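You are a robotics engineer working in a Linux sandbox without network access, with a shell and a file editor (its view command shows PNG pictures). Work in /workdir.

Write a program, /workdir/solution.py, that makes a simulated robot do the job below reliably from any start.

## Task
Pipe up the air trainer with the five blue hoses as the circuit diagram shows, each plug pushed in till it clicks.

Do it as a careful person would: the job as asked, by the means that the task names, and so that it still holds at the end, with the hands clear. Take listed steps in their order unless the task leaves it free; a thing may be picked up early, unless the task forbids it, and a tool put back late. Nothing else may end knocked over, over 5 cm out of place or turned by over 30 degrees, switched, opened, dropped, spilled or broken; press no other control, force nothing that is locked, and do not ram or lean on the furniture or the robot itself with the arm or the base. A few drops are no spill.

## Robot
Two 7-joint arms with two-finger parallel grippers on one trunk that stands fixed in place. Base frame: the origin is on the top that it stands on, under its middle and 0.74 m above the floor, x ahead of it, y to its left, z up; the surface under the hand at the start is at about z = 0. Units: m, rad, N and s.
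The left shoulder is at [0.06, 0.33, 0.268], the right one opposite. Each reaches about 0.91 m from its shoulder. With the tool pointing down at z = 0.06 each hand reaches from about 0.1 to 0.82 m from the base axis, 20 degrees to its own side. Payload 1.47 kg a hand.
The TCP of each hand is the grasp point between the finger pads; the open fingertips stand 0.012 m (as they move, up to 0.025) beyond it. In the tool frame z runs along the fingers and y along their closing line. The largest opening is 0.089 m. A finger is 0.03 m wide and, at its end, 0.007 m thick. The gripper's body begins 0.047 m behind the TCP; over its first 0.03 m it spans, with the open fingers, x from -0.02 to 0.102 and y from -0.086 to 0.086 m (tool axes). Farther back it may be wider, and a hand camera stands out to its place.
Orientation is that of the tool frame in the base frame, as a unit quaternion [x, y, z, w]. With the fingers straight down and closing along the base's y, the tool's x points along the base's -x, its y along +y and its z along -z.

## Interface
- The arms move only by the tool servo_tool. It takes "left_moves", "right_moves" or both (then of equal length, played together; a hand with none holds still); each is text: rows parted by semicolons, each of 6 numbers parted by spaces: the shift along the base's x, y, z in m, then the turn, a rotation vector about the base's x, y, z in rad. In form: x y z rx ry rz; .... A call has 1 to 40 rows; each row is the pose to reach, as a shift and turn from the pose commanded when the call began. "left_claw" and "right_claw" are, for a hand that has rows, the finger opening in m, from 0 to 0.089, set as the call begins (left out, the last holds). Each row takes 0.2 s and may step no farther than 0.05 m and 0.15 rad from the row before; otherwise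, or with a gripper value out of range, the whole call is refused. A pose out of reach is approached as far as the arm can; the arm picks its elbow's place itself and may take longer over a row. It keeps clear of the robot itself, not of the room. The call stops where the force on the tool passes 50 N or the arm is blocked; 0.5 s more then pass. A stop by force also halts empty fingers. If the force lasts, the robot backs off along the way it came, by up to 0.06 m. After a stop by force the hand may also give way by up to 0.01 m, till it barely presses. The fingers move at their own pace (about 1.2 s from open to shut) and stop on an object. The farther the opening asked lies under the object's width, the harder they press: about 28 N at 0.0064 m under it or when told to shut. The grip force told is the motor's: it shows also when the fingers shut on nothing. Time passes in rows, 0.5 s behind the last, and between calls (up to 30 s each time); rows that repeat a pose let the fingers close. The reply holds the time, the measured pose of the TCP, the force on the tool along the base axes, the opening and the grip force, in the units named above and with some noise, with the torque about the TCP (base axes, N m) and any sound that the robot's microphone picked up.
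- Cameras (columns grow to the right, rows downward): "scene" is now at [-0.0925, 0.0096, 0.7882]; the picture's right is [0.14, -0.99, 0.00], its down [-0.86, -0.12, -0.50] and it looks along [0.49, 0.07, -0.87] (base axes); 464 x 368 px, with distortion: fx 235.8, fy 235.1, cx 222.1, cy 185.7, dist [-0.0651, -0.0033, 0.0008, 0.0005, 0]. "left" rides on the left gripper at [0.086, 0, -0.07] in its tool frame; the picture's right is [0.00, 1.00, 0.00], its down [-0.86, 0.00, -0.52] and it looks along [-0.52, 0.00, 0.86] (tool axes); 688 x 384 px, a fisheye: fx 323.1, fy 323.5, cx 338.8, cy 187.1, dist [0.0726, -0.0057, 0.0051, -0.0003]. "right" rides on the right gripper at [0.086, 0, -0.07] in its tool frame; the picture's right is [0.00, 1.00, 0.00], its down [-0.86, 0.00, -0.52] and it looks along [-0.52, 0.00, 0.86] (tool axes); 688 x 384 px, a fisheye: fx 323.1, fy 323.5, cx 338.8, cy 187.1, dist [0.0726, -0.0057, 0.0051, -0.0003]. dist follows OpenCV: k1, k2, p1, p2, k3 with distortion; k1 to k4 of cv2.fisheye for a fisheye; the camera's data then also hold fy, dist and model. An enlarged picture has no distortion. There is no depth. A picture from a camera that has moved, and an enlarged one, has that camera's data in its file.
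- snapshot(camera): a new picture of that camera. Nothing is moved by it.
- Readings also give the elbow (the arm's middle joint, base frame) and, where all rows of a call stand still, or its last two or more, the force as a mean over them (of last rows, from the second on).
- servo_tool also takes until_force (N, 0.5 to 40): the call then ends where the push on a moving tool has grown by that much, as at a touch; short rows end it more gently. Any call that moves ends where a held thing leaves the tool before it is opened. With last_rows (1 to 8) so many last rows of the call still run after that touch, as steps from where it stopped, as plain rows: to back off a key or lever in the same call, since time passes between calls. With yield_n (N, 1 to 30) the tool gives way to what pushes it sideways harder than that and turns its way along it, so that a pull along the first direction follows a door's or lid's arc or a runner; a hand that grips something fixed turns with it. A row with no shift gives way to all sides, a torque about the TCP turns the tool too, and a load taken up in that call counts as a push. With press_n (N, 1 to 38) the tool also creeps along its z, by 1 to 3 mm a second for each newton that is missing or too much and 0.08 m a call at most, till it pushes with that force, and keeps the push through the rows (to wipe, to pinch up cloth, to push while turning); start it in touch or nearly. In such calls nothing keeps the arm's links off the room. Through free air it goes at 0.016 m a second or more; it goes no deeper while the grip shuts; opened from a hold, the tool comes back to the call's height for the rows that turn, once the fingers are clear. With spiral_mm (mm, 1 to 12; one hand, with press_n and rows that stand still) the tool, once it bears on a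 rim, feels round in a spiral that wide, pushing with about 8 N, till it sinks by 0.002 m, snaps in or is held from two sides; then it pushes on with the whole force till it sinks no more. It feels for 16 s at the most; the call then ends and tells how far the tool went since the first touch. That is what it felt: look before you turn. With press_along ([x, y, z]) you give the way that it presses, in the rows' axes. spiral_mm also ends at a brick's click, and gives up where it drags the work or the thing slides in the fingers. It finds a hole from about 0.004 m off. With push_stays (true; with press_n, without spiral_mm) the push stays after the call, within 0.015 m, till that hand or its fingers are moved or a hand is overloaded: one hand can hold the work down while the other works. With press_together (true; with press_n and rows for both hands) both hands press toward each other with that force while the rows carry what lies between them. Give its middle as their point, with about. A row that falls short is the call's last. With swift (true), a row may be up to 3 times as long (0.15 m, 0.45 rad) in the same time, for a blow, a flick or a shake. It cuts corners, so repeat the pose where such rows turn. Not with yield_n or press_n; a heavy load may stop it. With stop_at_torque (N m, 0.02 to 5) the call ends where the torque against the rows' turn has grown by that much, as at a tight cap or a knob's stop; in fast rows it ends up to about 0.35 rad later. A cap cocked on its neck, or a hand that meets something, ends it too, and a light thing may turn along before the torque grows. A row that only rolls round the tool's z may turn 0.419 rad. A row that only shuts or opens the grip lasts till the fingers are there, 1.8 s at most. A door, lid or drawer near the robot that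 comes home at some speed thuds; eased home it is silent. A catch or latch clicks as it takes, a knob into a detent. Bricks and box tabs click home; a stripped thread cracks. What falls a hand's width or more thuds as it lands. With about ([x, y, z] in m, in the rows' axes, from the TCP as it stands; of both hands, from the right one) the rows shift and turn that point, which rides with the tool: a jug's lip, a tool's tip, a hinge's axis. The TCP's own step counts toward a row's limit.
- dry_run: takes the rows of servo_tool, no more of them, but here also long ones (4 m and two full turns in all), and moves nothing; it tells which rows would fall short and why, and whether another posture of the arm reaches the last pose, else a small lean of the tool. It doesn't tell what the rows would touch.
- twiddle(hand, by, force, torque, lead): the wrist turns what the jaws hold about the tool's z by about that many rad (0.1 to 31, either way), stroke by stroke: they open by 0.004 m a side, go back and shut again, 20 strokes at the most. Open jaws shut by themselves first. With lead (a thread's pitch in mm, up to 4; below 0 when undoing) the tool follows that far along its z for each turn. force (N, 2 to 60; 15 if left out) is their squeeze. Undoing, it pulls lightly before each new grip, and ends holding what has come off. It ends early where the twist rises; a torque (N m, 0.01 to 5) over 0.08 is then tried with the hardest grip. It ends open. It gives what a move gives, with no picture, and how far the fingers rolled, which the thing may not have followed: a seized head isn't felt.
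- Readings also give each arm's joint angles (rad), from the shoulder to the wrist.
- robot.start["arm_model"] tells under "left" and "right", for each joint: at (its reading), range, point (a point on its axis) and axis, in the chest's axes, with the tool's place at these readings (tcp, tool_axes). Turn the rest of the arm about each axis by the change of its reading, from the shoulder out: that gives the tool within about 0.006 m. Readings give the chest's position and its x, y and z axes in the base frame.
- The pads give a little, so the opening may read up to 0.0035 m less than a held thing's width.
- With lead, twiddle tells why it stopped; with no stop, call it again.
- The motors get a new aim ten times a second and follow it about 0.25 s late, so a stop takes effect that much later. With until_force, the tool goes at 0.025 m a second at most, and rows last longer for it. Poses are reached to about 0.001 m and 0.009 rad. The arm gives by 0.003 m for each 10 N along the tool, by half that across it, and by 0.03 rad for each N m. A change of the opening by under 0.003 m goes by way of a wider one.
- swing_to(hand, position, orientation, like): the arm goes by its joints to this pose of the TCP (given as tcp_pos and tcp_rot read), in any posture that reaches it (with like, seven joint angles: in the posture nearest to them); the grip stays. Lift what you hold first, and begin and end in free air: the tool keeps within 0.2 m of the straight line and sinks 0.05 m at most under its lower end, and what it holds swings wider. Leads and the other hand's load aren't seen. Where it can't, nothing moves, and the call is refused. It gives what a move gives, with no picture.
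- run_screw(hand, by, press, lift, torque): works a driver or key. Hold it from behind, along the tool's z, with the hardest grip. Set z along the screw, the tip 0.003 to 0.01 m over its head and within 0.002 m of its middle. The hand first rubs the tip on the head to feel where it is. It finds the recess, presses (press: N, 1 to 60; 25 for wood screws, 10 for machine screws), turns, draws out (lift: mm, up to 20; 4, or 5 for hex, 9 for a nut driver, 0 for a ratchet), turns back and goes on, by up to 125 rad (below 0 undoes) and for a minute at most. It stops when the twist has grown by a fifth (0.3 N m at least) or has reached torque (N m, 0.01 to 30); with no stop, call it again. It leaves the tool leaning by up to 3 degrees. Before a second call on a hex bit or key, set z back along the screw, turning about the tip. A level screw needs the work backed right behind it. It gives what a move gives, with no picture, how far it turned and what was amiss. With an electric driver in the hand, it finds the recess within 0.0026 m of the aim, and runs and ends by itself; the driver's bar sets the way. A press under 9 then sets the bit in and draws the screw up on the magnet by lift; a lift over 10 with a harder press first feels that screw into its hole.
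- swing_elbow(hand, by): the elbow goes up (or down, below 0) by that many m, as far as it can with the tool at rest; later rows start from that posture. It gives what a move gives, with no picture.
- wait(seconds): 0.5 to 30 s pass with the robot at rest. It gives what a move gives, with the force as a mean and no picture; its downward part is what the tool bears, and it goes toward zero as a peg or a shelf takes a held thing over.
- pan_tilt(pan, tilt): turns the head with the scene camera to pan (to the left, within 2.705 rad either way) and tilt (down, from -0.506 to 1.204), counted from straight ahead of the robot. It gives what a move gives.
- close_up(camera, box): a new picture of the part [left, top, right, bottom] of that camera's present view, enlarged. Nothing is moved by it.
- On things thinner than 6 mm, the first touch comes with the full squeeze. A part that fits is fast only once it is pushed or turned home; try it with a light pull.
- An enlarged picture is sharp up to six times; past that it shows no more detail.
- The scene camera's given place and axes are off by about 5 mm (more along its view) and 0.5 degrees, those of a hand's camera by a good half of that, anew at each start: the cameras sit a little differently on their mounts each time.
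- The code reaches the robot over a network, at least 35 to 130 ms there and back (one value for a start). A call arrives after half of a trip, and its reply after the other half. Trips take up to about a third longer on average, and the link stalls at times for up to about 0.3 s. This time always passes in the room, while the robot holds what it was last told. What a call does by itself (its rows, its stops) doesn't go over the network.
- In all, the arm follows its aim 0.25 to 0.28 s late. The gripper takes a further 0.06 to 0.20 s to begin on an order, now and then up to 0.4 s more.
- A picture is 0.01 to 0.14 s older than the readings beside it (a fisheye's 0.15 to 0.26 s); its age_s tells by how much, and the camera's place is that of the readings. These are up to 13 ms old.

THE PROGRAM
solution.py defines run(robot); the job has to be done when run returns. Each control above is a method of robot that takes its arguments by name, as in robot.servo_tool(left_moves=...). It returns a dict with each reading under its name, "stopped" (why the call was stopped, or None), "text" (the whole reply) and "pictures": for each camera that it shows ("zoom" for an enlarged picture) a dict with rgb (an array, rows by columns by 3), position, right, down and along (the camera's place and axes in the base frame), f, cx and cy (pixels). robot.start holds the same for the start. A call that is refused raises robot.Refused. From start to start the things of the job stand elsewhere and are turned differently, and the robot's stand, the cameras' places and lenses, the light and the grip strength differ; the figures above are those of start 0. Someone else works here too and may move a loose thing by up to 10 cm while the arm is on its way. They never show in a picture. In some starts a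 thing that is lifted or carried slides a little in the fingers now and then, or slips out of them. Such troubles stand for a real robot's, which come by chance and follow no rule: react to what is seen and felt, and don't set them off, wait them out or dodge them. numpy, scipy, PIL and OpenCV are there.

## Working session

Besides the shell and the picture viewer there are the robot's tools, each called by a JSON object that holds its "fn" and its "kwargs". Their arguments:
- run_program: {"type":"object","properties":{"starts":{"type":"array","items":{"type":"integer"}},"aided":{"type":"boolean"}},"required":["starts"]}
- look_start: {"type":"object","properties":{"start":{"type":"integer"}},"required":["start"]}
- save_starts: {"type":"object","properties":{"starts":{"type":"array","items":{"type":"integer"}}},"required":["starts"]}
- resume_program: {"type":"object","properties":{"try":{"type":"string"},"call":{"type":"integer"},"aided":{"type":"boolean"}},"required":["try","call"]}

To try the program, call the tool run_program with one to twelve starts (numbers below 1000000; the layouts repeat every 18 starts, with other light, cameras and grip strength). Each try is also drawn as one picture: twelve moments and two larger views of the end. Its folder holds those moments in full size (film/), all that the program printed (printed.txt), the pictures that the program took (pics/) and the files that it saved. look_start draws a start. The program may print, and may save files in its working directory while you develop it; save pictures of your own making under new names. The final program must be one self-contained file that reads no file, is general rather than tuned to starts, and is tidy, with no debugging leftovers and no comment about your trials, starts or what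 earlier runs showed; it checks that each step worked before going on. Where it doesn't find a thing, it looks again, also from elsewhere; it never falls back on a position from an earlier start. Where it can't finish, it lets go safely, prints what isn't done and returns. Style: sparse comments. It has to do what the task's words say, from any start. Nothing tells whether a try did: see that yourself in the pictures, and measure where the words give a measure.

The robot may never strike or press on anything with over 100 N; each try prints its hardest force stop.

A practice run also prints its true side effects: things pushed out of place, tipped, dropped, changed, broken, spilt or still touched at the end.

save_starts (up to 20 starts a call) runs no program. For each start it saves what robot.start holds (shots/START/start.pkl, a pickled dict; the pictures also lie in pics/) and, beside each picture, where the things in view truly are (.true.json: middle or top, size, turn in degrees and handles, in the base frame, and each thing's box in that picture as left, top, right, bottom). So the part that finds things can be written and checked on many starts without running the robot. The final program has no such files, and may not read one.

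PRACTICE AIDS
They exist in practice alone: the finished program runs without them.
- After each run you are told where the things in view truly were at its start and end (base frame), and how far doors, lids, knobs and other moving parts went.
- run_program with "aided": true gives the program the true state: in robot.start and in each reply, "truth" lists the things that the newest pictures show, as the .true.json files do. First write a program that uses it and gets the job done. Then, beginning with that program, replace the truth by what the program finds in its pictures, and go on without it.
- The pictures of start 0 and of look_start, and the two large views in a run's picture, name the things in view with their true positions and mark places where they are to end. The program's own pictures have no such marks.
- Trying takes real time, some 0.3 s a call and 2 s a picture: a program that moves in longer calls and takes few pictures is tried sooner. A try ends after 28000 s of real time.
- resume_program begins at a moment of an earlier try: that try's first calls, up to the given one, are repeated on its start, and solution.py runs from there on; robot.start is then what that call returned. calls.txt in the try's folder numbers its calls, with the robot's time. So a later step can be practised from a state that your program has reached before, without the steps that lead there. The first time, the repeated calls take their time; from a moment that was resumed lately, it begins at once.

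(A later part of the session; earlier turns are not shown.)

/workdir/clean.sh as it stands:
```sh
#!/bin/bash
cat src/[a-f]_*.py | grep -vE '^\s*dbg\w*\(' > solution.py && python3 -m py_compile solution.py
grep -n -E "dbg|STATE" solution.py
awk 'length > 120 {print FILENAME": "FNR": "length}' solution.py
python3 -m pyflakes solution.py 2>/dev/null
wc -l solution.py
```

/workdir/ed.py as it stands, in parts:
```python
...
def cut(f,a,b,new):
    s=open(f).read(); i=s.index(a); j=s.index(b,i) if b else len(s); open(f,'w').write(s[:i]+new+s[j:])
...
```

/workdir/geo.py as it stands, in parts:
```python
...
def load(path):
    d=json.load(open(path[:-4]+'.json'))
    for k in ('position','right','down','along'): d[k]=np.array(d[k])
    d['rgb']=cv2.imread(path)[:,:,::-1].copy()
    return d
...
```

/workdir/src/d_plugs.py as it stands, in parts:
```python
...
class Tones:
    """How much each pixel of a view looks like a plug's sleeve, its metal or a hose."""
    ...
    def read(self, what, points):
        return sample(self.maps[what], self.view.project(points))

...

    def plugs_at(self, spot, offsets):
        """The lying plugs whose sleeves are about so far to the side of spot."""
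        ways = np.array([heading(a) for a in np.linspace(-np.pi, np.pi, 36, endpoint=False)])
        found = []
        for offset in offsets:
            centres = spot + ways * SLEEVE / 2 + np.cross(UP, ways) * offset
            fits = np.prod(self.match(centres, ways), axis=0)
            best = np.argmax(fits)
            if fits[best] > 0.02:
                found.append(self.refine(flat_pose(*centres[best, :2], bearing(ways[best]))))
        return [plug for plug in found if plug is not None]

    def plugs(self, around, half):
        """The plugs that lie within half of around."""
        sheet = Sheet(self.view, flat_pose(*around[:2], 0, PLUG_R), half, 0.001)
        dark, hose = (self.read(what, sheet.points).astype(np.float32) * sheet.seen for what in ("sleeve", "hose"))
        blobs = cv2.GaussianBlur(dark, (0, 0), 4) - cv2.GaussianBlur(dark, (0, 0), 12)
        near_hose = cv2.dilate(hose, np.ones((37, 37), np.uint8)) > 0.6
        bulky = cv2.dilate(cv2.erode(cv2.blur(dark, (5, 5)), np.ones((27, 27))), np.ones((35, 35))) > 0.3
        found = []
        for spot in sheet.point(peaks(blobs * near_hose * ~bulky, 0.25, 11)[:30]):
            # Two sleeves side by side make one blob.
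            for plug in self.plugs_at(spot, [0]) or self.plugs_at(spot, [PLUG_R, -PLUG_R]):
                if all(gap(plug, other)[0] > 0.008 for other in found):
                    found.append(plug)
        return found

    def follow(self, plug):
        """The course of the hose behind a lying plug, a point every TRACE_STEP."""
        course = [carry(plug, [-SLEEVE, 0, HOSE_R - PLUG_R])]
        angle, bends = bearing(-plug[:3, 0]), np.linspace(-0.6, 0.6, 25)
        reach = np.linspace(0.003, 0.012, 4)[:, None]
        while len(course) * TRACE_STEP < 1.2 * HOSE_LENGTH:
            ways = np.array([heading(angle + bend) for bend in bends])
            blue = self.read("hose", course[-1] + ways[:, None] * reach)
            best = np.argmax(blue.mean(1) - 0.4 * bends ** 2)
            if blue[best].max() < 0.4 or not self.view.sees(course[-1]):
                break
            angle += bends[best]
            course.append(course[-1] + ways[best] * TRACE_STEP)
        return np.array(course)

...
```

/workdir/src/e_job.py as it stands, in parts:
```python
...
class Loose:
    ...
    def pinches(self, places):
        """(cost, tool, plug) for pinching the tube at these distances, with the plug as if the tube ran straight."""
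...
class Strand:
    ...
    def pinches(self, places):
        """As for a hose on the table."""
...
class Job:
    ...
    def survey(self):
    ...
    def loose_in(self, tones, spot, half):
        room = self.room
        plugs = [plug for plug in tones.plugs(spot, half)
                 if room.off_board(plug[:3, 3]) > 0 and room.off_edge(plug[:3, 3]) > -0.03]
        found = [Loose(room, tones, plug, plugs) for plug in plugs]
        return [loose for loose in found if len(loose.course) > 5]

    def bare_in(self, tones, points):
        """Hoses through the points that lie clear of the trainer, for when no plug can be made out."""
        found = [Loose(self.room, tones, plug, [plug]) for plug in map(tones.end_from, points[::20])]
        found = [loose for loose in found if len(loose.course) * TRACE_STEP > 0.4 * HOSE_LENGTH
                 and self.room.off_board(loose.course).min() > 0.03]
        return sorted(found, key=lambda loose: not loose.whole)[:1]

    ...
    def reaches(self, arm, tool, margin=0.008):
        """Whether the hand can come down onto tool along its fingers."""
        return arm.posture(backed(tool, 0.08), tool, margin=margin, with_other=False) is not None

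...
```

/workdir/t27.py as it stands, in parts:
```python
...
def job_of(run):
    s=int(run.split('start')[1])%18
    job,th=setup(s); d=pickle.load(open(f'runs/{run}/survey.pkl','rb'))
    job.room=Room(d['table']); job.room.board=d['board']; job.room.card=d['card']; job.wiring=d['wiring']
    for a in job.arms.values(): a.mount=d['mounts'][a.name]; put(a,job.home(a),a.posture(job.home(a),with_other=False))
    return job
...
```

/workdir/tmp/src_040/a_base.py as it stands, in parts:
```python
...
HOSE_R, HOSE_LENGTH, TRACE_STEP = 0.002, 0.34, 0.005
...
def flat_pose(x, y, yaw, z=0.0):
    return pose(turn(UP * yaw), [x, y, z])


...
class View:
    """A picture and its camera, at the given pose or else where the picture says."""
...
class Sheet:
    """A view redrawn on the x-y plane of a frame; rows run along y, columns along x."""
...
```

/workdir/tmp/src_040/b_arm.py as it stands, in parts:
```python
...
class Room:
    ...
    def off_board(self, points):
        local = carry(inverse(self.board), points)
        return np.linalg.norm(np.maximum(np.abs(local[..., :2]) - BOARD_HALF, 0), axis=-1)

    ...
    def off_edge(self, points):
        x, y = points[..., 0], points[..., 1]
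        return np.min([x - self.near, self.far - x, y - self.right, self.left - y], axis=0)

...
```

```bash
cd /workdir && sed -n 1,480p src/e_job.py
```

```text
# ---------------------------------------------------------------- the job

# The plug in the tool's frame: across the fingers by its nut, or sticking out of them by its sleeve.
BY_NUT = pose(np.diag([1.0, -1, -1]), [-0.0155, 0, FINGER_END + 0.0006 - PLUG_R])
BY_SLEEVE = pose(turn([0, 0.35 - np.pi / 2, 0]) @ BY_NUT[:3, :3], [0.006, 0, FINGER_END]) @ flat_pose(0.0055, 0, 0)
EMPTY = 0.0009
TRIES, SEARCHES, ROUNDS, LONGEST = 6, 3, 24, 4500

# A hose held by its upright plug: how far aside its other end hangs, and at what height that meets the table.
# Lowered slowly, the end brushes the table and stops swinging.
HANG_ASIDE, TOUCH_Z, TOUCH_STEP = 0.025, 0.295, 0.0025
TAUT, ARCH = 0.26, 0.19

GENTLY = {"until_force": 6, "step": 0.004}
LEANS = (0, 0.3, -0.3, 0.55, -0.55)
FINGER_ENDS = [[x, y, FINGER_END] for x in (-0.015, 0, 0.015) for y in np.linspace(-0.016, 0.016, 5)]

# A hand's views of the trainer: the aim (ahead, outward), the camera's place from there, and the picture's top.
LOOKS = [(-0.04, 0.0, 0.15, 0.17, np.pi), (0.03, 0.06, -0.11, 0.1, np.pi), (0.02, -0.06, 0.09, 0.1, np.pi),
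         (-0.05, 0.0, 0.0, 0.12, -np.pi / 2), (0.0, 0.05, 0.0, -0.02, np.pi / 2)]


def hears(text, sound):
    return any("heard" in line and sound in line for line in text.splitlines())


def is_plug(width):
    return 0.008 < width < 0.0135


def tool_for(plug, grip):
    return plug @ inverse(grip)


def backed(tool, by):
    return shifted(tool, -by * tool[:3, 2])


def upright(point, z, camera_side, grip=BY_SLEEVE):
    """The tool that holds a plug by its sleeve, tip down, over point."""
    return tool_for(pose(axes(heading(camera_side), -UP), [point[0], point[1], z]), grip)


def pinching(tube, flip, lean):
    """The tool with the lowest edge of its fingers' ends at a frame whose x runs along a tube."""
    return (shifted(tube, UP * 0.003 * abs(lean)) @ flat_pose(0, 0, flip) @ pose(turn([0, lean, 0]), [0, 0, 0])
            @ pose(BY_NUT[:3, :3], [-0.012 * np.sign(lean), 0, FINGER_END]))


def pointing_down(point, z, camera_side):
    """The tool with its fingers' ends at height z over point."""
    return pose(axes(-UP, heading(camera_side)), [point[0], point[1], z + FINGER_END])


def corners(frame, half):
    return carry(frame, [[a * half[0], b * half[1], 0] for a in (-1, 1) for b in (-1, 1)])


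def around(frame, size):
    return frame[:3, 3] + size * np.vstack([np.eye(3), -np.eye(3)])


def fan(middle, step, count):
    return [middle + step * k for k in sorted(range(-count, count + 1), key=abs)]


class Loose:
    """A plug that lies on the table, with the course of its hose."""

    def __init__(self, room, tones, plug, all_plugs):
        self.room, self.tones, self.plug, self.course = room, tones, plug, tones.follow(plug)
        self.all_plugs = np.vstack([carry(other, [[-SLEEVE, 0, 0], [0, 0, 0], [TIP, 0, 0]]) for other in all_plugs])
        self.whole = abs(len(self.course) * TRACE_STEP - HOSE_LENGTH) < 0.02
        along, beside = np.arange(0.002, 0.032, 0.002), np.arange(0.0105, 0.019, 0.002)
        self.hemmed = (tones.clutter(plug, along, [*beside, *-beside])
                       or tones.clutter(plug, along, [-0.005, 0, 0.005], ["hose"]))

    def pinches(self, places):
        """(cost, tool, plug) for pinching the tube at these distances, with the plug as if the tube ran straight."""
        for place, flip, lean in itertools.product(places, (0, np.pi), LEANS):
            i = round(place / TRACE_STEP)
            if i + 2 < len(self.course) and self.room.off_edge(self.course[i]) > 0.015:
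                tube = flat_pose(*self.course[i, :2], bearing(self.course[i - 2] - self.course[i + 2]), 0.0003)
                xs = np.linspace(-1, 1, 11) * (0.008 if lean else 0.015)
                crowded = self.tones.clutter(tube, xs, [-0.014, -0.011, -0.008, 0.008, 0.011, 0.014])
                by_plug = np.all(np.abs(carry(inverse(tube), self.all_plugs)) < 0.024, axis=1).any()
                cost = 3 * crowded + 5 * by_plug + 6 * abs(lean) + (not self.whole) + 10 * abs(place - places[0])
                yield cost, pinching(tube, flip, lean), tube @ flat_pose(place + SLEEVE, 0, 0)


class Strand:
    """A hose traced in space, from unseen metres behind its loose plug on, among the points of others."""

    def __init__(self, room, course, unseen, others):
        self.room, self.course, self.unseen, self.others = room, course, unseen, others

    def pinches(self, places):
        """As for a hose on the table."""
        plugs = plug_top(port_points(self.room.board))
        for place, flip, lean in itertools.product(places, (0, np.pi), LEANS):
            i = round((place - self.unseen) / TRACE_STEP)
            if not 2 <= i < len(self.course) - 2:
                continue
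            point, along = self.course[i], unit(self.course[i - 2] - self.course[i + 2])
            tube = flat_pose(*point[:2], bearing(along), point[2])
            tool = pinching(shifted(tube, -UP * 0.008), flip, lean)
            ends = carry(tool, FINGER_ENDS)
            rise = max((self.room.ground(ends) + 0.0003 - ends[:, 2]).max(), 0)
            tool = shifted(tool, UP * rise)
            off_plugs = cKDTree(plugs).query(carry(tool, HAND_BALLS[:, :3]))[0] - HAND_BALLS[:, 3]
            if rise < 0.008 and abs(along[2]) < 0.75 and off_plugs.min() > 0.002:
                others = np.vstack([self.others, self.course[:max(i - 7, 0)], self.course[i + 8:]])
                crowded = np.all(np.abs(carry(inverse(tool), others)) < [0.018, 0.018, 0.028], axis=1).any()
                cost = 4 * crowded + 3 * abs(lean) + abs(along[2]) + 20 * abs(place - places[0])
                yield cost, tool, tube @ flat_pose(place + SLEEVE, 0, 0)


class Job:
    def __init__(self, robot):
        self.robot, self.readings, self.room = robot, robot.start, None
        self.arms = {name: Arm(self, name) for name in SIDES}
        self.arms["left"].other, self.arms["right"].other = self.arms["right"], self.arms["left"]
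        self.wiring, self.plugged, self.first_sight = [], set(), None
        self.strewn = {name: np.zeros((0, 3)) for name in SIDES}
        self.stock = dict.fromkeys(SIDES, 1)
        self.anchor, self.loose_end = None, None
        self.popped, self.searches = False, 0
        self.missed, self.relaid = [], []

    def call(self, tool, **arguments):
        try:
            reply = getattr(self.robot, tool)(**arguments)
        except self.robot.Refused as refusal:
            dbg("refused", tool, refusal)
            raise Trouble(f"{tool} was refused: {refusal}") from None
        dbg_reply(self, tool, reply)
        if "left_tcp_pos" in reply:
            self.readings = reply
        self.popped |= hears(reply["text"], "pop")
        return reply

    @property
    def ports(self):
        return dict(zip(PORTS, port_points(self.room.board)))

    def arm_at(self, point):
        return self.arms["left" if point[1] > self.room.board[1, 3] else "right"]

    def home(self, arm):
        y = min(0.40, self.room.left - 0.15) if arm.side > 0 else -0.42
        return pose(axes(-UP, [0, -arm.side, 0]), [0.30, y, 0.40])

    def park(self, arm):
        home = self.home(arm)
        if gap(arm.pose, home)[0] > 0.01:
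            arm.travel(home, *[shifted(home, [x, y * arm.side, z]) for z in (0, 0.12) for x in (0, -0.08, 0.1)
                               for y in (0.07, 0.14)])

    # -------- looking round

    def scene_zoom(self, points):
        wide = View(self.call("snapshot", camera="scene")["pictures"]["scene"])
        uv = wide.project(points)
        box = np.clip([uv.min(0), uv.max(0)], 0, wide.rgb.shape[1::-1]).astype(int)
        return View(self.call("close_up", camera="scene", box=box.ravel().tolist())["pictures"]["zoom"])

    def see_table(self):
        self.room = Room(find_table(View(self.call("snapshot", camera="scene")["pictures"]["scene"])))

    def survey(self):
        for arm in self.arms.values():
            here = arm.pose
            arm.go(shifted(here, [min(0.38 - here[0, 3], 0), 0, 0.40 - here[2, 3]]), claw=0.0)
        for pan, tilt in ((0.0, 1.0), (0.15, 0.85), (-0.15, 0.9), (0.0, 1.15), (0.0, 0.7)):
            self.call("pan_tilt", pan=pan, tilt=tilt)
            try:
                self.see_table()
                for arm in self.arms.values():
                    self.park(arm)
                self.see_table()
            except Trouble:
                continue
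            room = self.room
            middle = (room.left + room.right) / 2
            room.board = find_board(self.scene_zoom(corners(flat_pose(0.28, middle, 0, PORT_Z), (0.22, 0.26))),
                                    (0.28, middle))
            guess = flat_pose(room.far - 0.23, middle, 0)
            diagram = read_diagram(self.scene_zoom(corners(diagram_face(guess), (0.19, 0.3))), guess)
            dbg("survey look", pan, tilt, room.board is not None, diagram is not None)
            if room.board is not None and diagram is not None:
                room.card, self.wiring = diagram
                return self.calibrate()
        raise Trouble("the trainer or its diagram is not in view")

    def face(self, arm, spot, offset, top):
        """Brings the hand's camera to spot + offset, so that spot shows clear of the fingers; False if it cannot."""
        short = 0.2 * np.linalg.norm(offset)
        tools = [looking_from(spot + offset + heading(side) * aside, spot - heading(side) * short, heading(side))
                 for side in fan(top, 0.4, 5) for aside in (0, 0.06)]
        try:
            arm.travel(*tools, margin=0.02)
        except NoWay:
            return False
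        return True

    def calibrate(self):
        """Measures the ports' places and the hand cameras' mounts together."""
        middle = self.room.board[:3, 3] + UP * PORT_Z
        sightings = []
        for higher in (0, 0.04, 0.08):
            for arm in self.arms.values():
                out = bearing(middle - arm.chain.shoulder)
                for aside, height, swing in ((0.1, 0.27, 1.7), (0.0, 0.21, 0.0), (-0.1, 0.25, -1.5)):
                    if self.face(arm, middle, np.array([0, aside * arm.side, height + higher]), out + swing * arm.side):
                        view = arm.look(corners(shifted(self.room.board, UP * PORT_Z), (0.1, 0.16)))
                        pixels = sight_ports(view, self.room.board)
                        sightings += [(arm.name, arm.pose, view.picture, pixels)] * (len(pixels) > 2)
                self.park(arm)
            if all(sum(sighting[0] == name for sighting in sightings) > 1 for name in SIDES):
                board, mounts, miss = fit_survey(sightings, self.room.board)
                dbg("survey", [len(s[3]) for s in sightings], board[:2, 3], bearing(board[:3, 0]), miss)
                if miss < 1:
                    self.room.board = board
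                    for name, mount in mounts.items():
                        self.arms[name].mount = mount
                    return
        raise Trouble("the ports could not be measured")

    def watch_trainer(self):
        """With the arms parked: notes where the trainer stands, should it have been moved."""
        view = self.scene_zoom(corners(shifted(self.room.board, UP * PORT_Z), (0.2, 0.28)))
        self.first_sight = self.first_sight or (view, self.room.board)
        board = track_board(*self.first_sight, view, self.room.board)
        if board is not None and np.abs(port_points(board) - port_points(self.room.board)).max() > 0.002:
            dbg("MOVED", board[:2, 3])
            self.room.board = board

    def inspect(self):
        """Looks the trainer over with both hands, and notes the plugs that have come out."""
        views = []
        for arm in self.arms.values():
            self.park(arm.other)
            for x, out, ahead, aside, top in LOOKS:
                spot = self.room.board[:3, 3] + [x, out * arm.side, 0.07]
                if self.face(arm, spot, np.array([ahead, aside * arm.side, 0.35]), top * arm.side):
                    views.append(arm.look())
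        self.park(arm)
        if len(views) < 4:
            raise Trouble("the trainer could not be looked over")
        thicket = Thicket(views)
        out = {name for name in self.plugged if thicket.is_open(self.ports[name])}
        dbg_inspect(self, views, out)
        self.plugged -= out
        if any(out & set(pair) and self.plugged.isdisjoint(pair) for pair in self.wiring):
            self.searches = SEARCHES
        self.popped = False
        return thicket

    def without_finished(self):
        """The trainer's hoses, with those that are plugged in at both ends blotted out."""
        thicket = self.inspect()
        for pair in filter(self.plugged.issuperset, self.wiring):
            thicket.learn(*[self.ports[name] for name in pair])
        return thicket

    def loose_in(self, tones, spot, half):
        room = self.room
        plugs = [plug for plug in tones.plugs(spot, half)
                 if room.off_board(plug[:3, 3]) > 0 and room.off_edge(plug[:3, 3]) > -0.03]
        found = [Loose(room, tones, plug, plugs) for plug in plugs]
        return [loose for loose in found if len(loose.course) > 5]

    def bare_in(self, tones, points):
        """Hoses through the points that lie clear of the trainer, for when no plug can be made out."""
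        found = [Loose(self.room, tones, plug, [plug]) for plug in map(tones.end_from, points[::20])]
        found = [loose for loose in found if len(loose.course) * TRACE_STEP > 0.4 * HOSE_LENGTH
                 and self.room.off_board(loose.course).min() > 0.03]
        return sorted(found, key=lambda loose: not loose.whole)[:1]

    def scan(self, arm, x=0.28, inward=0.22):
        """The plugs that lie on the arm's side of the table; notes where hoses take up room there."""
        y = (self.room.left if arm.side > 0 else self.room.right) - arm.side * inward
        top = UP[[0, 2, 1]] * arm.side
        eye = np.array([x, y, 0.38])
        arm.travel(*[looking_from(eye + [dx, 0, 0], eye * FLAT + [dx, 0, 0], top) for dx in (0, 0.05, 0.1)])
        tones = Tones(arm.look())
        sheet = Sheet(tones.view, flat_pose(x + 0.05, y, 0, HOSE_R), (0.4, 0.26), 0.003)
        blue = sheet.points[sheet.seen & (tones.read("hose", sheet.points) > 0.7)]
        blue = blue[(self.room.off_edge(blue) > 0) & (self.room.off_board(blue) > 0.02)]
        found = self.loose_in(tones, (x + 0.05, y), (0.4, 0.28)) or self.bare_in(tones, blue)
        self.strewn[arm.name] = np.vstack([blue, *[carry(loose.plug, [[-0.01, 0, 0], [TIP, 0, 0]]) for loose in found]])
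        self.stock[arm.name] = len(found)
        dbg("scan", arm.name, len(blue), [(l.plug[:2, 3], round(np.degrees(bearing(l.plug[:3, 0]))), len(l.course), int(l.hemmed)) for l in found])
        return found

    def elbow_room(self, points):
        """How far points on the table lie from hoses, furniture and edges."""
        room = self.room
        hoses = cKDTree(np.vstack([[[9, 9, 9]], *self.strewn.values()])).query(points)[0]
        feet = [np.linalg.norm((points - foot) * FLAT, axis=-1) - 0.07
                for foot in ([-0.02, 0, 0], *[arm.chain.shoulder for arm in self.arms.values()])]
        furniture = [room.off_board(points), room.off_card(points), room.off_edge(points) - 0.03]
        return np.min([hoses, *furniture, *feet], axis=0)

    def forget(self, course):
        """Frees the room of a hose that is lifted, and of its plugs."""
        plugs = [end + unit(end - inner) * far for end, inner in (course[[0, 2]], course[[-1, -3]])
                 for far in (0.02, 0.04)]
        own = cKDTree(np.vstack([course, plugs]))
        self.strewn = {name: points[own.query(points)[0] > 0.012] for name, points in self.strewn.items()}

    # -------- handling

    def reaches(self, arm, tool, margin=0.008):
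        """Whether the hand can come down onto tool along its fingers."""
        return arm.posture(backed(tool, 0.08), tool, margin=margin, with_other=False) is not None

    def pickable(self, arm, plug, margin=0.008):
        return self.reaches(arm, tool_for(plug, BY_NUT), margin)

    def untried(self, tool):
        return all(gap(tool, other)[0] > 0.008 or gap(tool, other)[1] > 0.2 for other in self.missed)

    def hover(self, arm, tool, opening):
        try:
            arm.travel(backed(tool, 0.08), then=[tool])
            if not arm.spares_wall(tool, arm.joints):
                raise NoWay(f"the {arm.name} elbow is by the wall")
        except NoWay:
            self.missed.append(tool)
            raise
        arm.move(backed(tool, 0.08), claw=opening, rest=1)

    def close_on(self, arm, tool, plug, least):
        """Comes down onto a hose and grips it."""
        touched = arm.move(backed(tool, 0.003), until_force=6, rest=2)["stopped"]
        if gap(arm.pose, tool)[0] < (0.006 if touched else 0.015):
            arm.move(tool, until_force=6, step=0.001, rest=1)
        short = gap(arm.pose, tool)[0]
        width = arm.grip(0.0) if short < 0.005 else 0.0
        dbg("picked", width, short, (arm.pose - tool)[:3, 3] * 1000, "F", arm.reading("ft_force"), arm.reading("torque"), "wall", arm.off_wall(arm.reading("elbow")[1]), "clear", arm.clearance(arm.joints), "Q", arm.joints.round(2))
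        if not least < width < 0.0135:
            self.missed.append(tool)
            raise Trouble(f"the {arm.name} fingers missed the hose at {np.round(tool[:2, 3], 2)}")
        arm.held = inverse(tool) @ plug

    def ready(self, arm, found):
        """The one of the plugs found that lies best for a grip by its nut, or None."""
        for loose in sorted(found, key=lambda loose: (loose.hemmed, not loose.whole)):
            if self.untried(tool_for(loose.plug, BY_NUT)) and self.pickable(arm, loose.plug):
                return loose
        return None

    def pick(self, arm, loose):
        """Grips a plug by its nut; False if a close look shows it gone or hemmed in."""
        tool = tool_for(loose.plug, BY_NUT)
        self.hover(arm, tool, 0.024)
        seen = [near for near in self.loose_in(Tones(arm.look(around(loose.plug, 0.07))), tool[:3, 3], (0.05, 0.05))
                if gap(near.plug, loose.plug)[0] < 0.012 and gap(near.plug, loose.plug)[1] < 0.4]
        dbg("pick", arm.name, loose.plug[:2, 3], [(n.plug[:2, 3], np.degrees(bearing(n.plug[:3, 0])), n.hemmed) for n in seen])
        if not seen or seen[0].hemmed:
            self.missed.append(tool)
            arm.move(claw=0.0)
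            return False
        self.close_on(arm, tool_for(seen[0].plug, BY_NUT), seen[0].plug, 0.008)
        self.forget(loose.course)
        return True

    def pinch(self, found, places):
        """Grips the tube of one of the hoses found and lifts it a little; the arm that did, or None."""
        options = [(cost + 10 * max(arm.side * (self.room.board[1, 3] - tool[1, 3]), 0), arm, tool, plug, hose)
                   for hose in found for cost, tool, plug in hose.pinches(places) for arm in self.arms.values()]
        for _, arm, tool, plug, hose in sorted(options, key=lambda option: option[0]):
            if self.untried(tool) and self.reaches(arm, tool, 0.003):
                dbg("pinch", type(hose).__name__, arm.name, tool[:3, 3], tool[:3, 2], gap(tool, plug)[0])
                self.park(arm.other)
                self.hover(arm, tool, 0.016)
                self.close_on(arm, tool, plug, EMPTY)
                self.missed.append(tool)
                self.forget(hose.course)
                arm.go(backed(tool, 0.05), **GENTLY)
                return arm
        return None

    def lift(self, arm, height, **pace):
        """Raises the fingers to height, away from the table's edges and from the end of the wrist's roll."""
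        room, here = self.room, arm.pose[:3, 3]
        to = np.clip(here, [0.22, room.right + 0.15, height + FINGER_END], [0.55, room.left - 0.15, 1])
        tool = arm.chain.forward([*arm.joints[:6], np.clip(arm.joints[6], -2.7, 2.7)])[0][:3, :3]
        arm.glide(pose(tool, here + UP * min(to[2] - here[2], 0.08)), pose(tool, to), **pace)

    def let_go(self, arm, opening=0.03):
        """Opens the fingers and shuts them above any arch of a hose; where one clings, slips out of it sideways."""
        arm.held = arm.leash = None
        top = FINGER_END + ARCH + PLUG_TOP * (self.room.off_board(arm.pose[:3, 3]) < 0.1)
        for aside in (0, np.pi, np.pi / 2, -np.pi / 2, 0):
            arm.grip(opening)
            rises = [shifted(arm.pose, UP * by) for by in np.linspace(max(top - arm.pose[2, 3], 0.02), 0.02, 6)]
            raised = next((frame for frame in rises if arm.spares_wall(frame, arm.joints)), rises[-1])
            if not arm.move(raised, until_force=4)["stopped"]:
                if arm.grip(0.0) < EMPTY:
                    return
                dbg("CAUGHT", arm.width)
                arm.grip(opening)
            dbg_snag(self, arm, aside)
            arm.move(shifted(arm.pose, -UP * 0.005), until_force=4)
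            arm.move(shifted(arm.pose, heading(bearing(arm.pose[:3, 0]) + aside) * 0.07), until_force=4)
        raise Trouble(f"a hose clings to the {arm.name} hand")

    def lay_out(self, arm):
        """Trails a hose that the hand holds into a free lane, so that its plugs lie ready."""
        place = max(arm.overhang - SLEEVE, 0)
        hang, across = max(place, HOSE_LENGTH - place) + 0.015, place > 0.05
        room, lanes = self.room, []
        by_trainer = room.off_board(arm.pose[:3, 3]) < 0.1
        over = 0.12 if by_trainer else 0.04
        self.lift(arm, hang + over, **GENTLY)
        if by_trainer:
            aside = np.clip(room.board[1, 3] + arm.side * 0.3, -0.35, 0.35) - arm.pose[1, 3]
            arm.glide(shifted(arm.pose, [0, aside, 0]), **GENTLY)
        for x, out, way in itertools.product(np.arange(0.2, 0.66, 0.03), np.arange(0.24, 0.52, 0.03),
                                             np.arange(0, 2 * np.pi, np.pi / 6)):
            start = np.array([x, room.board[1, 3] + arm.side * out, 0])
            wide = heading(way + np.pi / 2) * (0.04 if across else 0.01)
            lanes.append((way, [start + heading(way) * ahead + wide * side
                                for ahead in np.linspace(-0.02, hang * 0.8, 6) for side in (-1, 0, 1)]))
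        points = np.array([lane for _, lane in lanes])
        free = self.elbow_room(points)
        cramped = np.maximum(0.3 - np.linalg.norm(points[:, -2] - arm.chain.shoulder * FLAT, axis=1), 0)
        score = np.minimum(free[:, :6].min(1), 0.07) + 0.5 * np.minimum(free.min(1), 0.04) - cramped
        for i in np.argsort(-score)[:400]:
            way, lane = lanes[i]
            if not all(self.pickable(arm, flat_pose(*spot[:2], way + np.pi, PLUG_R), 0.02) for spot in lane[0:6:2]):
                continue
            for side in (way + np.pi / 2, way - np.pi / 2) if across else (way,):
                start = lane[1] + heading(way) * 0.02
                top, low, touch = (pointing_down(start, hang + more, side) for more in (over, 0.02, -0.03))
                end = pointing_down(start + heading(way) * hang * 0.85, 0.03, side)
                path = [touch, shifted(between(touch, end, 0.6), UP * 0.02), end]
                after = [*path, shifted(end, -UP * 0.03), shifted(end, UP * 0.12)]
                if arm.posture(top, *after, margin=0.008) is not None:
                    dbg("lane", start, np.degrees(way), score[i])
                    arm.travel(top, then=after)
                    arm.go(low, rest=4)
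                    arm.go(touch, step=TOUCH_STEP)
                    arm.go(*path[1:], step=0.02)
                    return self.set_down(arm)
        raise Trouble("there is no room to lay the hose")

    def lay_beside(self, arm):
        """Lays the end of the half-plugged hose that the hand holds beside the trainer."""
        anchor, out = self.ports[self.anchor], max(0.27 - arm.overhang, 0.04)
        arm.leash, high = None, 0.09 + 0.7 * out
        rise = anchor * FLAT + UP * (high + FINGER_END) - arm.pose[:3, 3]
        if rise[2] > 0.02:
            arm.glide(shifted(arm.pose, rise * [0.6, 0.6, 1]), **GENTLY)
        for picker, askew in itertools.product((arm, arm.other), (0.6, 1.8, 3.0)):
            for _, way, _ in itertools.islice(self.landings(picker, [self.anchor], [TAUT]), 8):
                for side in fan(way if arm.held[0, 0] > 0 else way + np.pi, askew / 2, 2):
                    path = [pointing_down(anchor + heading(way) * out * share, z, side)
                            for share, z in ((0.45, high), (0.85, 0.1 + 0.3 * out), (1, 0.1))]
                    half = between(arm.pose, path[0], 0.5)
                    for midway in (half, pose(turn(UP * np.pi) @ half[:3, :3], half[:3, 3])):
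                        if arm.is_free([midway, *path], arm.joints, min(arm.clearance(arm.joints) - 0.003, 0)):
                            dbg("lay beside", arm.name, way, out, wrap(side - way), arm.held[0, 0])
                            arm.go(midway, *path, until_force=6, step=0.015)
                            self.loose_end = anchor * FLAT + heading(way) * TAUT
                            self.relaid.append(way)
                            return self.set_down(arm)
        raise Trouble("there is no room to lay the hose's loose end")

    def set_down(self, arm):
        """Lowers the fingers to the table, or as near to the trainer as is safe, and lets go."""
        balls = carry(arm.pose, HAND_BALLS[:, :3])
        drops = [drop for drop in np.arange(arm.pose[2, 3] - FINGER_END - 0.003, 0, -0.005)
                 if self.room.clearance(balls - UP * drop, HAND_BALLS[:, 3], PLATE_Z) > 0.012
                 and arm.spares_wall(shifted(arm.pose, -UP * drop), arm.joints)]
        arm.move(shifted(arm.pose, -UP * max(drops, default=0)), until_force=4, step=0.004)
        self.let_go(arm)
```

```bash
cd /workdir && cat t39.py t40.py t27.py ed.py build.sh mock.sh
```

```text
exec(open('sim0.py').read())
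np.set_printoptions(precision=3,suppress=True,linewidth=200)
for n in (402,500,503):
    self=Tones(View(load(f'runs/042_start7006/pics/{n}_left.png')))
    print(n,[p[:2,3] for p in self.plugs((0.33,0.26),(0.4,0.28))])
    sheet = Sheet(self.view, flat_pose(0.3,0.38, 0, PLUG_R), (0.08,0.08), 0.001)
    dark, hose = (self.read(what, sheet.points).astype(np.float32) * sheet.seen for what in ("sleeve", "hose"))
    blobs = cv2.GaussianBlur(dark, (0, 0), 4) - cv2.GaussianBlur(dark, (0, 0), 12)
    er=cv2.erode(cv2.blur(dark, (5, 5)), np.ones((21, 21)))
    print('  bulky',er.max(),[cv2.erode(cv2.blur(dark, (5, 5)), np.ones((k, k))).max() for k in (25,29,33)])
    ways = np.array([heading(a) for a in np.linspace(-np.pi, np.pi, 36, endpoint=False)])
    for spot in sheet.point(peaks(blobs, 0.25, 11)[:30]):
        centres = spot + ways * SLEEVE / 2
        fits = np.prod(self.match(centres, ways), axis=0); best=np.argmax(fits)
        p=self.refine(flat_pose(*centres[best, :2], bearing(ways[best])))
        print('  ',spot,fits[best],None if p is None else p[:2,3])
    for aside in (0.006,-0.006):
        centres = spot + ways * SLEEVE / 2 + np.cross(UP, ways) * aside
        m=self.match(centres, ways); fits = np.prod(m, axis=0); best=np.argmax(fits)
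        plug=flat_pose(*centres[best, :2], bearing(ways[best]))
        def parts(x): return self.match(np.array([x[0], x[1], PLUG_R]), heading(x[2]))
        start = np.array([*plug[:2, 3], bearing(plug[:3, 0])])
        simplex = start + np.vstack([np.zeros(3), np.diag([0.002, 0.002, 0.15])])
        b = minimize(lambda x: -parts(x) @ [2, 1, 0.4], start, method="Nelder-Mead",options={"initial_simplex": simplex, "xatol": 1e-4, "fatol": 1e-4}).x
        plug = flat_pose(*b, PLUG_R)
        print('     ',start,m[:,best],b,parts(b),[self.read("sleeve", carry(plug, [[x, y, 0] for x in (-0.015, -0.01, -0.005)])).mean() for y in (-0.011, 0.011)])
import sys
__name__='x'
exec(open('t27.py').read())
np.set_printoptions(precision=3,suppress=True,linewidth=200)
old={}
exec(open('tmp/solution_041.py').read(),old)
by={int(f.split('/')[1].split('start')[1])%18:f.split('/')[1] for f in sorted(glob.glob('runs/03[12]_*/survey.pkl'))}
part=int(sys.argv[1]); C=collections.Counter()
for i,f in enumerate(sorted(glob.glob('runs/04[0-2]_*/pics/*_[lr]*.json'))):
    d=json.load(open(f))
    if i%2!=part or d['along'][2]>-0.9 or not 0.28<d['position'][2]<0.39 or int(f.split('/')[-1][:3])<30: continue
    run=f.split('/')[1]; s=int(run.split('start')[1])%18
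    if globals().get('last')!=run: job=job_of(by[s]); last=run
    p=load(f[:-5]+'.png'); c=d['position']; res=[]
    for T,V in ((old['Tones'],old['View']),(Tones,View)):
        tones=T(V(p)); res.append(job.loose_in(tones,(c[0]+0.05,c[1]),(0.4,0.28)))
    C['pics']+=1
    show=lambda x:(x.plug[:2,3],round(np.degrees(bearing(x.plug[:3,0]))),len(x.course),bool(x.hemmed),round(float(job.room.off_board(x.plug[:3,3])),3))
    diff=lambda a,b:[show(x) for x in a if all(gap(x.plug,y.plug)[0]>0.001 for y in b)]
    lost,new=diff(*res),diff(*res[::-1])
    isscan=d['along'][2]<-0.995 and c[2]>0.37
    if lost or new: print(f[5:-5],'scan' if isscan else '',len(res[0]),'lost',lost,'new',new,flush=True)
    if isscan:
        sheet = Sheet(tones.view, flat_pose(c[0] + 0.05, c[1], 0, HOSE_R), (0.4, 0.26), 0.003)
        blue = sheet.points[sheet.seen & (tones.read("hose", sheet.points) > 0.7)]
        blue = blue[(job.room.off_edge(blue) > 0) & (job.room.off_board(blue) > 0.02)]
        bare=job.bare_in(tones,blue)
        C[('plugs' if res[1] else 'none','bare' if bare else 'nobare', bool(bare and bare[0].whole))]+=1
        if bare and not res[1]: print(f[5:-5],'FALSE BARE',show(bare[0]),flush=True)
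        near=[show(x) for x in res[1] if job.room.off_board(x.course).min()==0]
        if near: print(f[5:-5],'ON BOARD',near)
print(C)
# replays the planned inspection swings of a run's layout
import sys
exec(open('sim0.py').read())
dbg=lambda *a:0
def job_of(run):
    s=int(run.split('start')[1])%18
    job,th=setup(s); d=pickle.load(open(f'runs/{run}/survey.pkl','rb'))
    job.room=Room(d['table']); job.room.board=d['board']; job.room.card=d['card']; job.wiring=d['wiring']
    for a in job.arms.values(): a.mount=d['mounts'][a.name]; put(a,job.home(a),a.posture(job.home(a),with_other=False))
    return job
if __name__=='__main__':
    np.set_printoptions(precision=2,suppress=True,linewidth=200)
    job=job_of(sys.argv[1]); print(job.room.left)
    def sw(self,t,q):
        print(self.name,t[:3,3],q,np.array([job.room.left-self.chain.elbow_y(x) for x in np.linspace(self.joints,q,7)]))
        put(self,t,q); return True
    Arm.swing=sw
    arm=job.arms['left']
    for x, out, ahead, aside, top in LOOKS:
        spot = job.room.board[:3, 3] + [x, out * arm.side, 0.07]
        job.face(arm, spot, np.array([ahead, aside * arm.side, 0.35]), top * arm.side)
    job.park(arm)
def sub(f,a,b,n=1):
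    s=open(f).read(); assert s.count(a)>=1,(f,a); open(f,'w').write(s.replace(a,b) if n==0 else s.replace(a,b,n))
def cut(f,a,b,new):
    s=open(f).read(); i=s.index(a); j=s.index(b,i) if b else len(s); open(f,'w').write(s[:i]+new+s[j:])
A,B,C,D,E,F=['src/'+n+'.py' for n in ('a_base','b_arm','c_board','d_plugs','e_job','f_run')]
#!/bin/bash
cat src/[a-e]_*.py dbg.py ${1:-src/f_run.py} > solution.py && python3 -m py_compile solution.py
(timeout 550 python3 t9.py 0 18 > tmp/o1.txt 2>&1 &  timeout 550 python3 t9.py 18 36 > tmp/o2.txt 2>&1; wait); grep -c approach tmp/o1.txt tmp/o2.txt; grep -hE "^k|TROUBLE|slow|Error" tmp/o1.txt tmp/o2.txt | grep -B1 -E "TROUBLE|slow|Error" | head -24; grep -h approach tmp/o[12].txt | awk '{print $(NF-2)"/"$(NF-1)}' | sort | uniq -c | xargs; date
```

```bash
cd /workdir && python3 - <<'EOF'
exec(open('ed.py').read())
old=open('tmp/src_040/d_plugs.py').read()
i=old.index('    def plugs(self'); j=old.index('    def follow(self')
cut(D,'    def plugs_at(self','    def follow(self',old[i:j])
EOF
diff -r tmp/src_040 src
cat > t41.py <<'EOF'
import sys
__name__='x'
exec(open('t27.py').read())
np.set_printoptions(precision=3,suppress=True,linewidth=200)
by={int(f.split('/')[1].split('start')[1])%18:f.split('/')[1] for f in sorted(glob.glob('runs/03[12]_*/survey.pkl'))}
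job=job_of(by[7006%18])
for n in (402,500,503):
    f=f'runs/042_start7006/pics/{n}_left.png'
    c=json.load(open(f[:-4]+'.json'))['position']
    tones=Tones(View(load(f)))
    sheet = Sheet(tones.view, flat_pose(c[0] + 0.05, c[1], 0, HOSE_R), (0.4, 0.26), 0.003)
    blue = sheet.points[sheet.seen & (tones.read("hose", sheet.points) > 0.7)]
    blue = blue[(job.room.off_edge(blue) > 0) & (job.room.off_board(blue) > 0.02)]
    print(n,len(job.loose_in(tones,(c[0]+0.05,c[1]),(0.4,0.28))))
    for l in job.bare_in(tones,blue):
        print('  bare',l.plug[:2,3],len(l.course),l.whole,l.hemmed)
        for cost,tool,plug in sorted(l.pinches([0.03,0.06,0.1,0.15]),key=lambda o:o[0])[:6]:
            print('     ',round(cost,2),tool[:3,3],job.reaches(job.arms['left'],tool,0.003))
EOF
python3 t41.py; sed -n 480,900p src/e_job.py; cat src/f_run.py
```

```text
diff -r tmp/src_040/d_plugs.py src/d_plugs.py
93a94,101
>     def end_from(self, point):
>         """Where a plug would lie at an end of the hose that runs through point."""
>         def plug_beyond(end, angle):
>             return flat_pose(*end[:2], angle, PLUG_R) @ flat_pose(SLEEVE, 0, 0)
> 
>         course = max((self.follow(plug_beyond(point, angle)) for angle in np.arange(8) * np.pi / 4), key=len)[-3:]
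>         return plug_beyond(course[-1], bearing(course[-1] - course[0]))
> 
diff -r tmp/src_040/e_job.py src/e_job.py
272a273,279
>     def bare_in(self, tones, points):
>         """Hoses through the points that lie clear of the trainer, for when no plug can be made out."""
>         found = [Loose(self.room, tones, plug, [plug]) for plug in map(tones.end_from, points[::20])]
>         found = [loose for loose in found if len(loose.course) * TRACE_STEP > 0.4 * HOSE_LENGTH
>                  and self.room.off_board(loose.course).min() > 0.03]
>         return sorted(found, key=lambda loose: not loose.whole)[:1]
> 
280d286
<         found = self.loose_in(tones, (x + 0.05, y), (0.4, 0.28))
283a290
>         found = self.loose_in(tones, (x + 0.05, y), (0.4, 0.28)) or self.bare_in(tones, blue)
402 2
  bare [0.568 0.305] 70 True False
      0.0 [0.534 0.269 0.025] True
      0.0 [0.534 0.269 0.025] True
      0.3 [0.511 0.249 0.025] True
      0.3 [0.511 0.249 0.025] True
      0.7 [0.48  0.224 0.025] True
      0.7 [0.48  0.224 0.025] True
500 0
  bare [0.272 0.374] 36 False True
      4.0 [0.322 0.384 0.025] False
      4.0 [0.322 0.384 0.025] True
      4.3 [0.351 0.388 0.025] False
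      4.3 [0.351 0.388 0.025] True
      4.7 [0.39  0.396 0.025] False
      4.7 [0.39  0.396 0.025] False
503 0
  bare [0.267 0.374] 66 True True
      0.7 [0.381 0.409 0.025] False
      0.7 [0.381 0.409 0.025] False
      2.5 [0.386 0.41  0.028] False
      2.5 [0.377 0.409 0.028] False
      2.5 [0.377 0.409 0.028] False
      2.5 [0.386 0.41  0.028] False

    def meet(self, giver, spots, ways):
        """Brings the giver's plug to one of the spots, and the other hand behind it."""
        taker = giver.other
        for way, spot in itertools.product(ways, spots):
            plug = pose(turn(UP * way) @ turn([0, 0.52, 0]), spot)
            taken, given = tool_for(plug, BY_SLEEVE), tool_for(plug, BY_NUT)
            paths = {giver: [given, backed(given, 0.08)], taker: [backed(taken, 0.07), taken]}
            if all(arm.posture(*path, margin=0.02, with_other=False) is not None for arm, path in paths.items()):
                with contextlib.suppress(NoWay):
                    for arm, path in paths.items():
                        arm.travel(path[0])
                    return
        raise Trouble("there is no room to pass the plug")

    def hand_over(self, giver, spots, ways):
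        taker = giver.other
        self.meet(giver, spots, ways)
        for _ in range(3):
            plug = giver.pose @ BY_NUT
            taker.move(backed(tool_for(plug, BY_SLEEVE), 0.07), claw=0.03, rest=2)
            if not is_plug(giver.width):
                break
            views = [arm.look(around(plug, 0.035)) for arm in (giver, taker)]
            seen, score = fit_held(views, plug)
            dbg_held(self, "before", views, plug, seen, score)
            offset = inverse(plug) @ seen
            if score < 1.2 and np.linalg.norm(offset[:3, 3]) > 0.004:
                raise Trouble("the plug has turned in the fingers")
            # The taker follows the plug only as far as leaves room for the giver's hand.
            too_deep, too_steep = max(offset[0, 3], 0), max(turn_of(offset[:3, :3])[1] - 0.1, 0)
            tool = tool_for(seen @ pose(turn([0, -too_steep, 0]), [-too_deep, 0, 0]), BY_SLEEVE)
            taker.go(backed(tool, 0.03), rest=2)
            taker.go(backed(tool, 0.002), until_force=6, rest=1)
            taker.settle_on(tool)
            width = taker.grip(0.0)
            dbg("taken", width, carry(inverse(tool), taker.pose[:3, 3]) * 1000)
            if is_plug(width):
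                taker.held, taker.leash = inverse(tool) @ seen, giver.leash
                giver.held = giver.leash = None
                giver.grip(0.03)
                giver.go(backed(giver.pose, 0.08))
                giver.move(claw=0.0)
                return self.park(giver)
            taker.grip(0.03)
        raise Trouble("the plug did not pass from hand to hand")

    def push_in(self, arm, port, camera_side):
        """Pushes the held plug down into a port, feeling for the mouth if need be; whether it clicked."""
        push = arm.move(upright(port, SEATED_Z - 0.006, camera_side, arm.held), until_force=14, step=0.004)
        dbg_push("pushed", arm, port, push)
        for _ in range(2):
            if hears(push["text"], "snap") or not is_plug(arm.width):
                break
            height = (arm.pose @ arm.held)[2, 3]
            if height > SEATED_Z + 0.007:
                push = arm.move(rest=3, press_n=22, spiral_mm=4, press_along=[0, 0, -1])
            elif height > SEATED_Z - 0.004:
                push = arm.move(shifted(arm.pose, -UP * 0.01), until_force=22, step=0.002)
            dbg_push("again", arm, port, push)
        return hears(push["text"], "snap")

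    def insert(self, arm, name, camera_side):
        port = self.ports[name]
        hover = upright(port, PORT_Z + TIP + 0.008, camera_side, arm.held)
        for _ in range(3):
            arm.go(hover, rest=2)
            arm.settle_on(hover)
            if self.push_in(arm, port, camera_side):
                # A hand that gives way after a stop can draw the plug up a little.
                arm.move(rest=4, press_n=16, press_along=[0, 0, -1])
                dbg_push("insert " + name, arm, port, None)
                self.plugged.add(name)
                self.anchor = name if self.anchor is None else None
                return self.let_go(arm, 0.024)
            arm.move(shifted(arm.pose, UP * 0.03), step=0.01)
            if not is_plug(arm.width):
                break
        self.searches = 1
        raise Trouble(f"the plug did not click into {name}")

    def landings(self, arm, names, distances):
        """(port, way, distance) for a hose's loose end to lie beside the trainer, ready for the arm; best first."""
        options = []
        for name, way, far in itertools.product(names, arm.side * np.arange(0.4, 2.9, 0.1), distances):
            rests = min(far, TAUT)
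            strip = self.ports[name] * FLAT + heading(way) * np.array([[rests - 0.03], [far], [far + 0.04]])
            free, off = self.elbow_room(strip).min(), self.room.off_board(strip[0])
            if off > 0.01:
                in_vain = sum(abs(way - other) < 0.25 for other in self.relaid)
                awkward = 0.3 * (TAUT - rests) + 0.04 * max(abs(way) - 1.7, 0) + 0.015 * in_vain
                options.append((min(free, 0.05) + 0.2 * min(off, 0.1) - awkward, name, way, far))
        for _, name, way, far in sorted(options, key=lambda option: -option[0]):
            spots = [self.ports[name] + heading(way + aside) * min(far, TAUT) for aside in (-0.12, 0.12)]
            if all(self.pickable(arm, flat_pose(*spot[:2], way, PLUG_R), 0.012) for spot in spots):
                yield name, way, far

    def approach(self, arm, pair):
        """(port, camera side, path) for the arm to land a hose's loose end and bring its plug over a port."""
        for count in (1, 3):
            for name, way, far in itertools.islice(self.landings(arm, pair, (0.28, 0.25, 0.22, 0.19)), 12 * count):
                port = self.ports[name]
                for side in fan(way + np.pi, 0.35, count):
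                    over = port + heading(way) * (far + HANG_ASIDE) + heading(side) * HANG_ASIDE
                    path = [upright(over, TOUCH_Z + more, side) for more in (0.125, 0.025, -0.03)]
                    path += [upright(port, z, side) for z in (max(0.4 - far, 0.135), SEATED_Z)]
                    if arm.posture(*path) is not None:
                        dbg("approach", arm.name, name, way, far, wrap(side - way - np.pi))
                        self.loose_end = port * FLAT + heading(way) * min(far, TAUT)
                        return name, side, path
        raise Trouble("there is no room for the hose's loose end")

    def fetch(self, giver):
        """Picks up a plug on the giver's side, first of a hose by the table's edge; False if none is in reach."""
        for _ in range(TRIES + 3):
            self.park(giver.other)
            found = self.scan(giver) or self.scan(giver, 0.5, 0.3)
            for group in ([loose for loose in found if self.room.off_edge(loose.course).min() < 0.01], found):
                loose = self.ready(giver, group)
                arm = giver if loose else self.pinch(group, fan(HOSE_LENGTH / 2, TRACE_STEP, 27))
                if arm is not None:
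                    break
            else:
                return False
            if loose is None:
                self.lay_out(arm)
            elif self.pick(giver, loose):
                self.stock[giver.name] -= 2
                return True
        raise Trouble("no plug came to lie ready")

    def first_end(self, pair):
        middle = np.mean([PORTS[name][1] for name in pair])
        for giver in sorted(self.arms.values(), key=lambda arm: (self.stock[arm.name] <= 0, arm.side * middle)):
            taker = giver.other
            self.park(giver)
            self.scan(taker)
            if self.fetch(giver):
                break
        else:
            self.searches = SEARCHES
            self.missed.clear()
            raise Trouble("no loose hose lies within reach")
        self.lift(giver, HOSE_LENGTH + 0.04, step=0.03)
        y = np.clip(self.room.board[1, 3] + giver.side * 0.25, -0.25, 0.25)
        spots = [[x, y - giver.side * inward, z]
                 for z in (0.5, 0.44) for inward in (0, 0.05, 0.1) for x in (0.33, 0.38)]
        self.hand_over(giver, spots, fan(giver.side * 1.4, 0.3, 2))
        name, side, path = self.approach(taker, pair)
        taker.travel(shifted(path[0], UP * 0.08), shifted(path[0], UP * 0.04), path[0], then=path)
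        taker.go(*path[:2], rest=4)
        taker.go(path[2], step=TOUCH_STEP)
        taker.go(path[3], step=0.02)
        self.insert(taker, name, side)

    def find_loose_end(self):
        """The half-plugged hose's other end, if it lies on the table about where it is thought to."""
        if self.loose_end is None or self.room.off_board(self.loose_end) == 0:
            return None
        way, arm = bearing(self.loose_end - self.ports[self.anchor]), self.arm_at(self.loose_end)
        spot = self.loose_end - heading(way) * 0.07
        self.park(arm.other)
        for height, top in ((0.3, way - arm.side * np.pi / 2), (0.36, np.pi)):
            if self.face(arm, spot, UP * height, top):
                found = {np.linalg.norm(loose.plug[:3, 3] - self.loose_end): loose
                         for loose in self.loose_in(Tones(arm.look()), spot, (0.25, 0.25))
                         if self.room.off_board(loose.course).min() == 0}
                dbg("loose end", list(found))
                if min(found, default=1) < 0.11:
                    return found[min(found)]
        return None

    def trace_loose_end(self):
        """The half-plugged hose's course in space."""
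        thicket = self.without_finished()
        if self.anchor not in self.plugged:
            raise Trouble(f"the plug has come out of {self.anchor}")
        course = thicket.leaving(self.ports[self.anchor])
        dbg("traced", len(course), course[0], dbg_true(self, pose(np.eye(3), course[0])))
        self.loose_end = course[0] * FLAT
        return Strand(self.room, course, HOSE_LENGTH - (len(course) - 1) * TRACE_STEP, thicket.known)

    def take_loose_end(self):
        """Picks up the half-plugged hose's other plug, first laying it ready if need be; the arm that holds it."""
        places = np.arange(0.03, 0.29, 0.01)
        for _ in range(TRIES):
            loose, strand = self.find_loose_end(), None
            if loose is None:
                strand = self.trace_loose_end()
                loose = self.find_loose_end()
            if loose is not None:
                arm = self.arm_at(loose.plug[:3, 3])
                self.park(arm.other)
                if self.ready(arm, [loose]):
                    if self.pick(arm, loose):
                        return arm
                    continue
            arm = (loose and self.pinch([loose], places[:10])) or self.pinch([strand or self.trace_loose_end()], places)
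            if arm is None:
                self.missed.clear()
                raise Trouble("the hose's loose end is out of reach")
            self.lay_beside(arm)
        raise Trouble("the hose's loose end did not come to lie ready")

    def second_end(self, name):
        anchor, port = self.ports[self.anchor], self.ports[name]
        giver = self.take_loose_end()
        taker = giver.other
        way = bearing(giver.pose[:3, 3] - anchor)
        giver.go(shifted(giver.pose, UP * 0.12 - heading(way) * 0.02), step=0.03)
        giver.leash = anchor + UP * 0.04
        spots = [anchor * FLAT + heading(way) * out + UP * 0.22 for out in (0.18, 0.14, 0.1)]
        self.hand_over(giver, spots, fan(way, 0.3, 3))
        for side in fan(bearing(self.room.board[:3, 0]), 0.3, 8):
            above, seated = (upright(port, z, side) for z in (0.19, SEATED_Z))
            if taker.posture(above, seated, margin=0.008) is not None:
                break
        else:
            raise Trouble(f"{name} is out of reach")
        taker.travel(above, then=[seated])
        self.insert(taker, name, side)

    def connect(self, pair):
        anchor = next(filter(self.plugged.__contains__, pair), None)
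        if anchor is None or anchor != self.anchor:
            self.anchor, self.loose_end, self.relaid = anchor, None, []
        if anchor is None:
            self.first_end(pair)
        self.second_end(next(name for name in pair if name != self.anchor))

    def clear_trainer(self):
        """Searches the trainer for a hose that has fallen onto it, and takes that off."""
        self.searches -= 1
        thicket = self.without_finished()
        course = thicket.stray(self.room.board, [self.ports[name] for name in self.plugged])
        dbg("stray", None if course is None else (len(course), course[0], course[-1]))
        if course is not None:
            self.anchor = None
            strand = Strand(self.room, course, (HOSE_LENGTH - len(course) * TRACE_STEP) / 2, thicket.known)
            arm = self.pinch([strand], fan(HOSE_LENGTH / 2, 0.01, 15))
            if arm is not None:
                self.lay_out(arm)
                self.park(arm)
        self.searches = 0

    def withdraw(self, arm):
        """Puts down what the hand holds and brings it clear."""
        if arm.held is None:
            if gap(arm.pose, self.home(arm))[0] > 0.01:
                self.let_go(arm, min(arm.width + 0.008, 0.03))
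        elif arm.width > EMPTY:
            with contextlib.suppress(Trouble):
                self.lay_out(arm) if self.anchor is None else self.lay_beside(arm)
        if arm.held is not None and arm.width > EMPTY:
            self.set_down(arm)
        elif arm.held is not None:
            if self.anchor is None and self.room.off_board(arm.pose[:3, 3]) < 0.2:
                self.searches = SEARCHES
            self.let_go(arm)
        self.park(arm)

    def empty_first(self):
        return sorted(self.arms.values(), key=lambda arm: arm.held is not None)

    def pipe_up(self):
        # From the near left on, so that the arcs of earlier hoses are out of the way of later ones.
        order = sorted(self.wiring, key=lambda pair: np.add(*[PORTS[name] for name in pair]) @ [1, -0.1])
        troubled, setbacks = False, collections.Counter()
        for _ in range(ROUNDS):
            try:
                for arm in self.empty_first():
                    self.withdraw(arm) if troubled else self.park(arm)
                troubled = False
                self.watch_trainer()
                if self.searches:
                    self.clear_trainer()
                elif self.popped or len(self.plugged) == len(PORTS):
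                    self.inspect()
                undone = [pair for pair in order if not self.plugged.issuperset(pair)]
                if not undone:
                    return
                if self.readings["time_s"] > LONGEST:
                    break
                self.connect(min(undone, key=self.plugged.isdisjoint))
            except Trouble as trouble:
                dbg("TROUBLE", trouble)
                setback = (str(trouble), len(self.plugged))
                setbacks[setback] += 1
                if setbacks[setback] > 3:
                    raise
                print(f"Trying again: {trouble}.")
                troubled = True
        raise Trouble("too many tries failed")

    def leave(self):
        for arm in self.empty_first() if self.room else ():
            with contextlib.suppress(Trouble):
                self.withdraw(arm)


def run(robot):
    job = Job(robot)
    try:
        job.survey()
        dbg_save(job)
        job.pipe_up()
    except Trouble as trouble:
        dbg("GIVE UP", trouble)
        job.leave()
        empty = ", ".join(name for name in PORTS if name not in job.plugged)
        print(f"Not done: {trouble}. " + (f"Without a plug: {empty}." if empty else "The plugs are unchecked."))
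    else:
        print("All five hoses have clicked in at both ends.")
```

```bash
cd /workdir && ./clean.sh && cp solution.py tmp/solution_043.py && cp -r src tmp/src_043
```

```text
1791 solution.py
```

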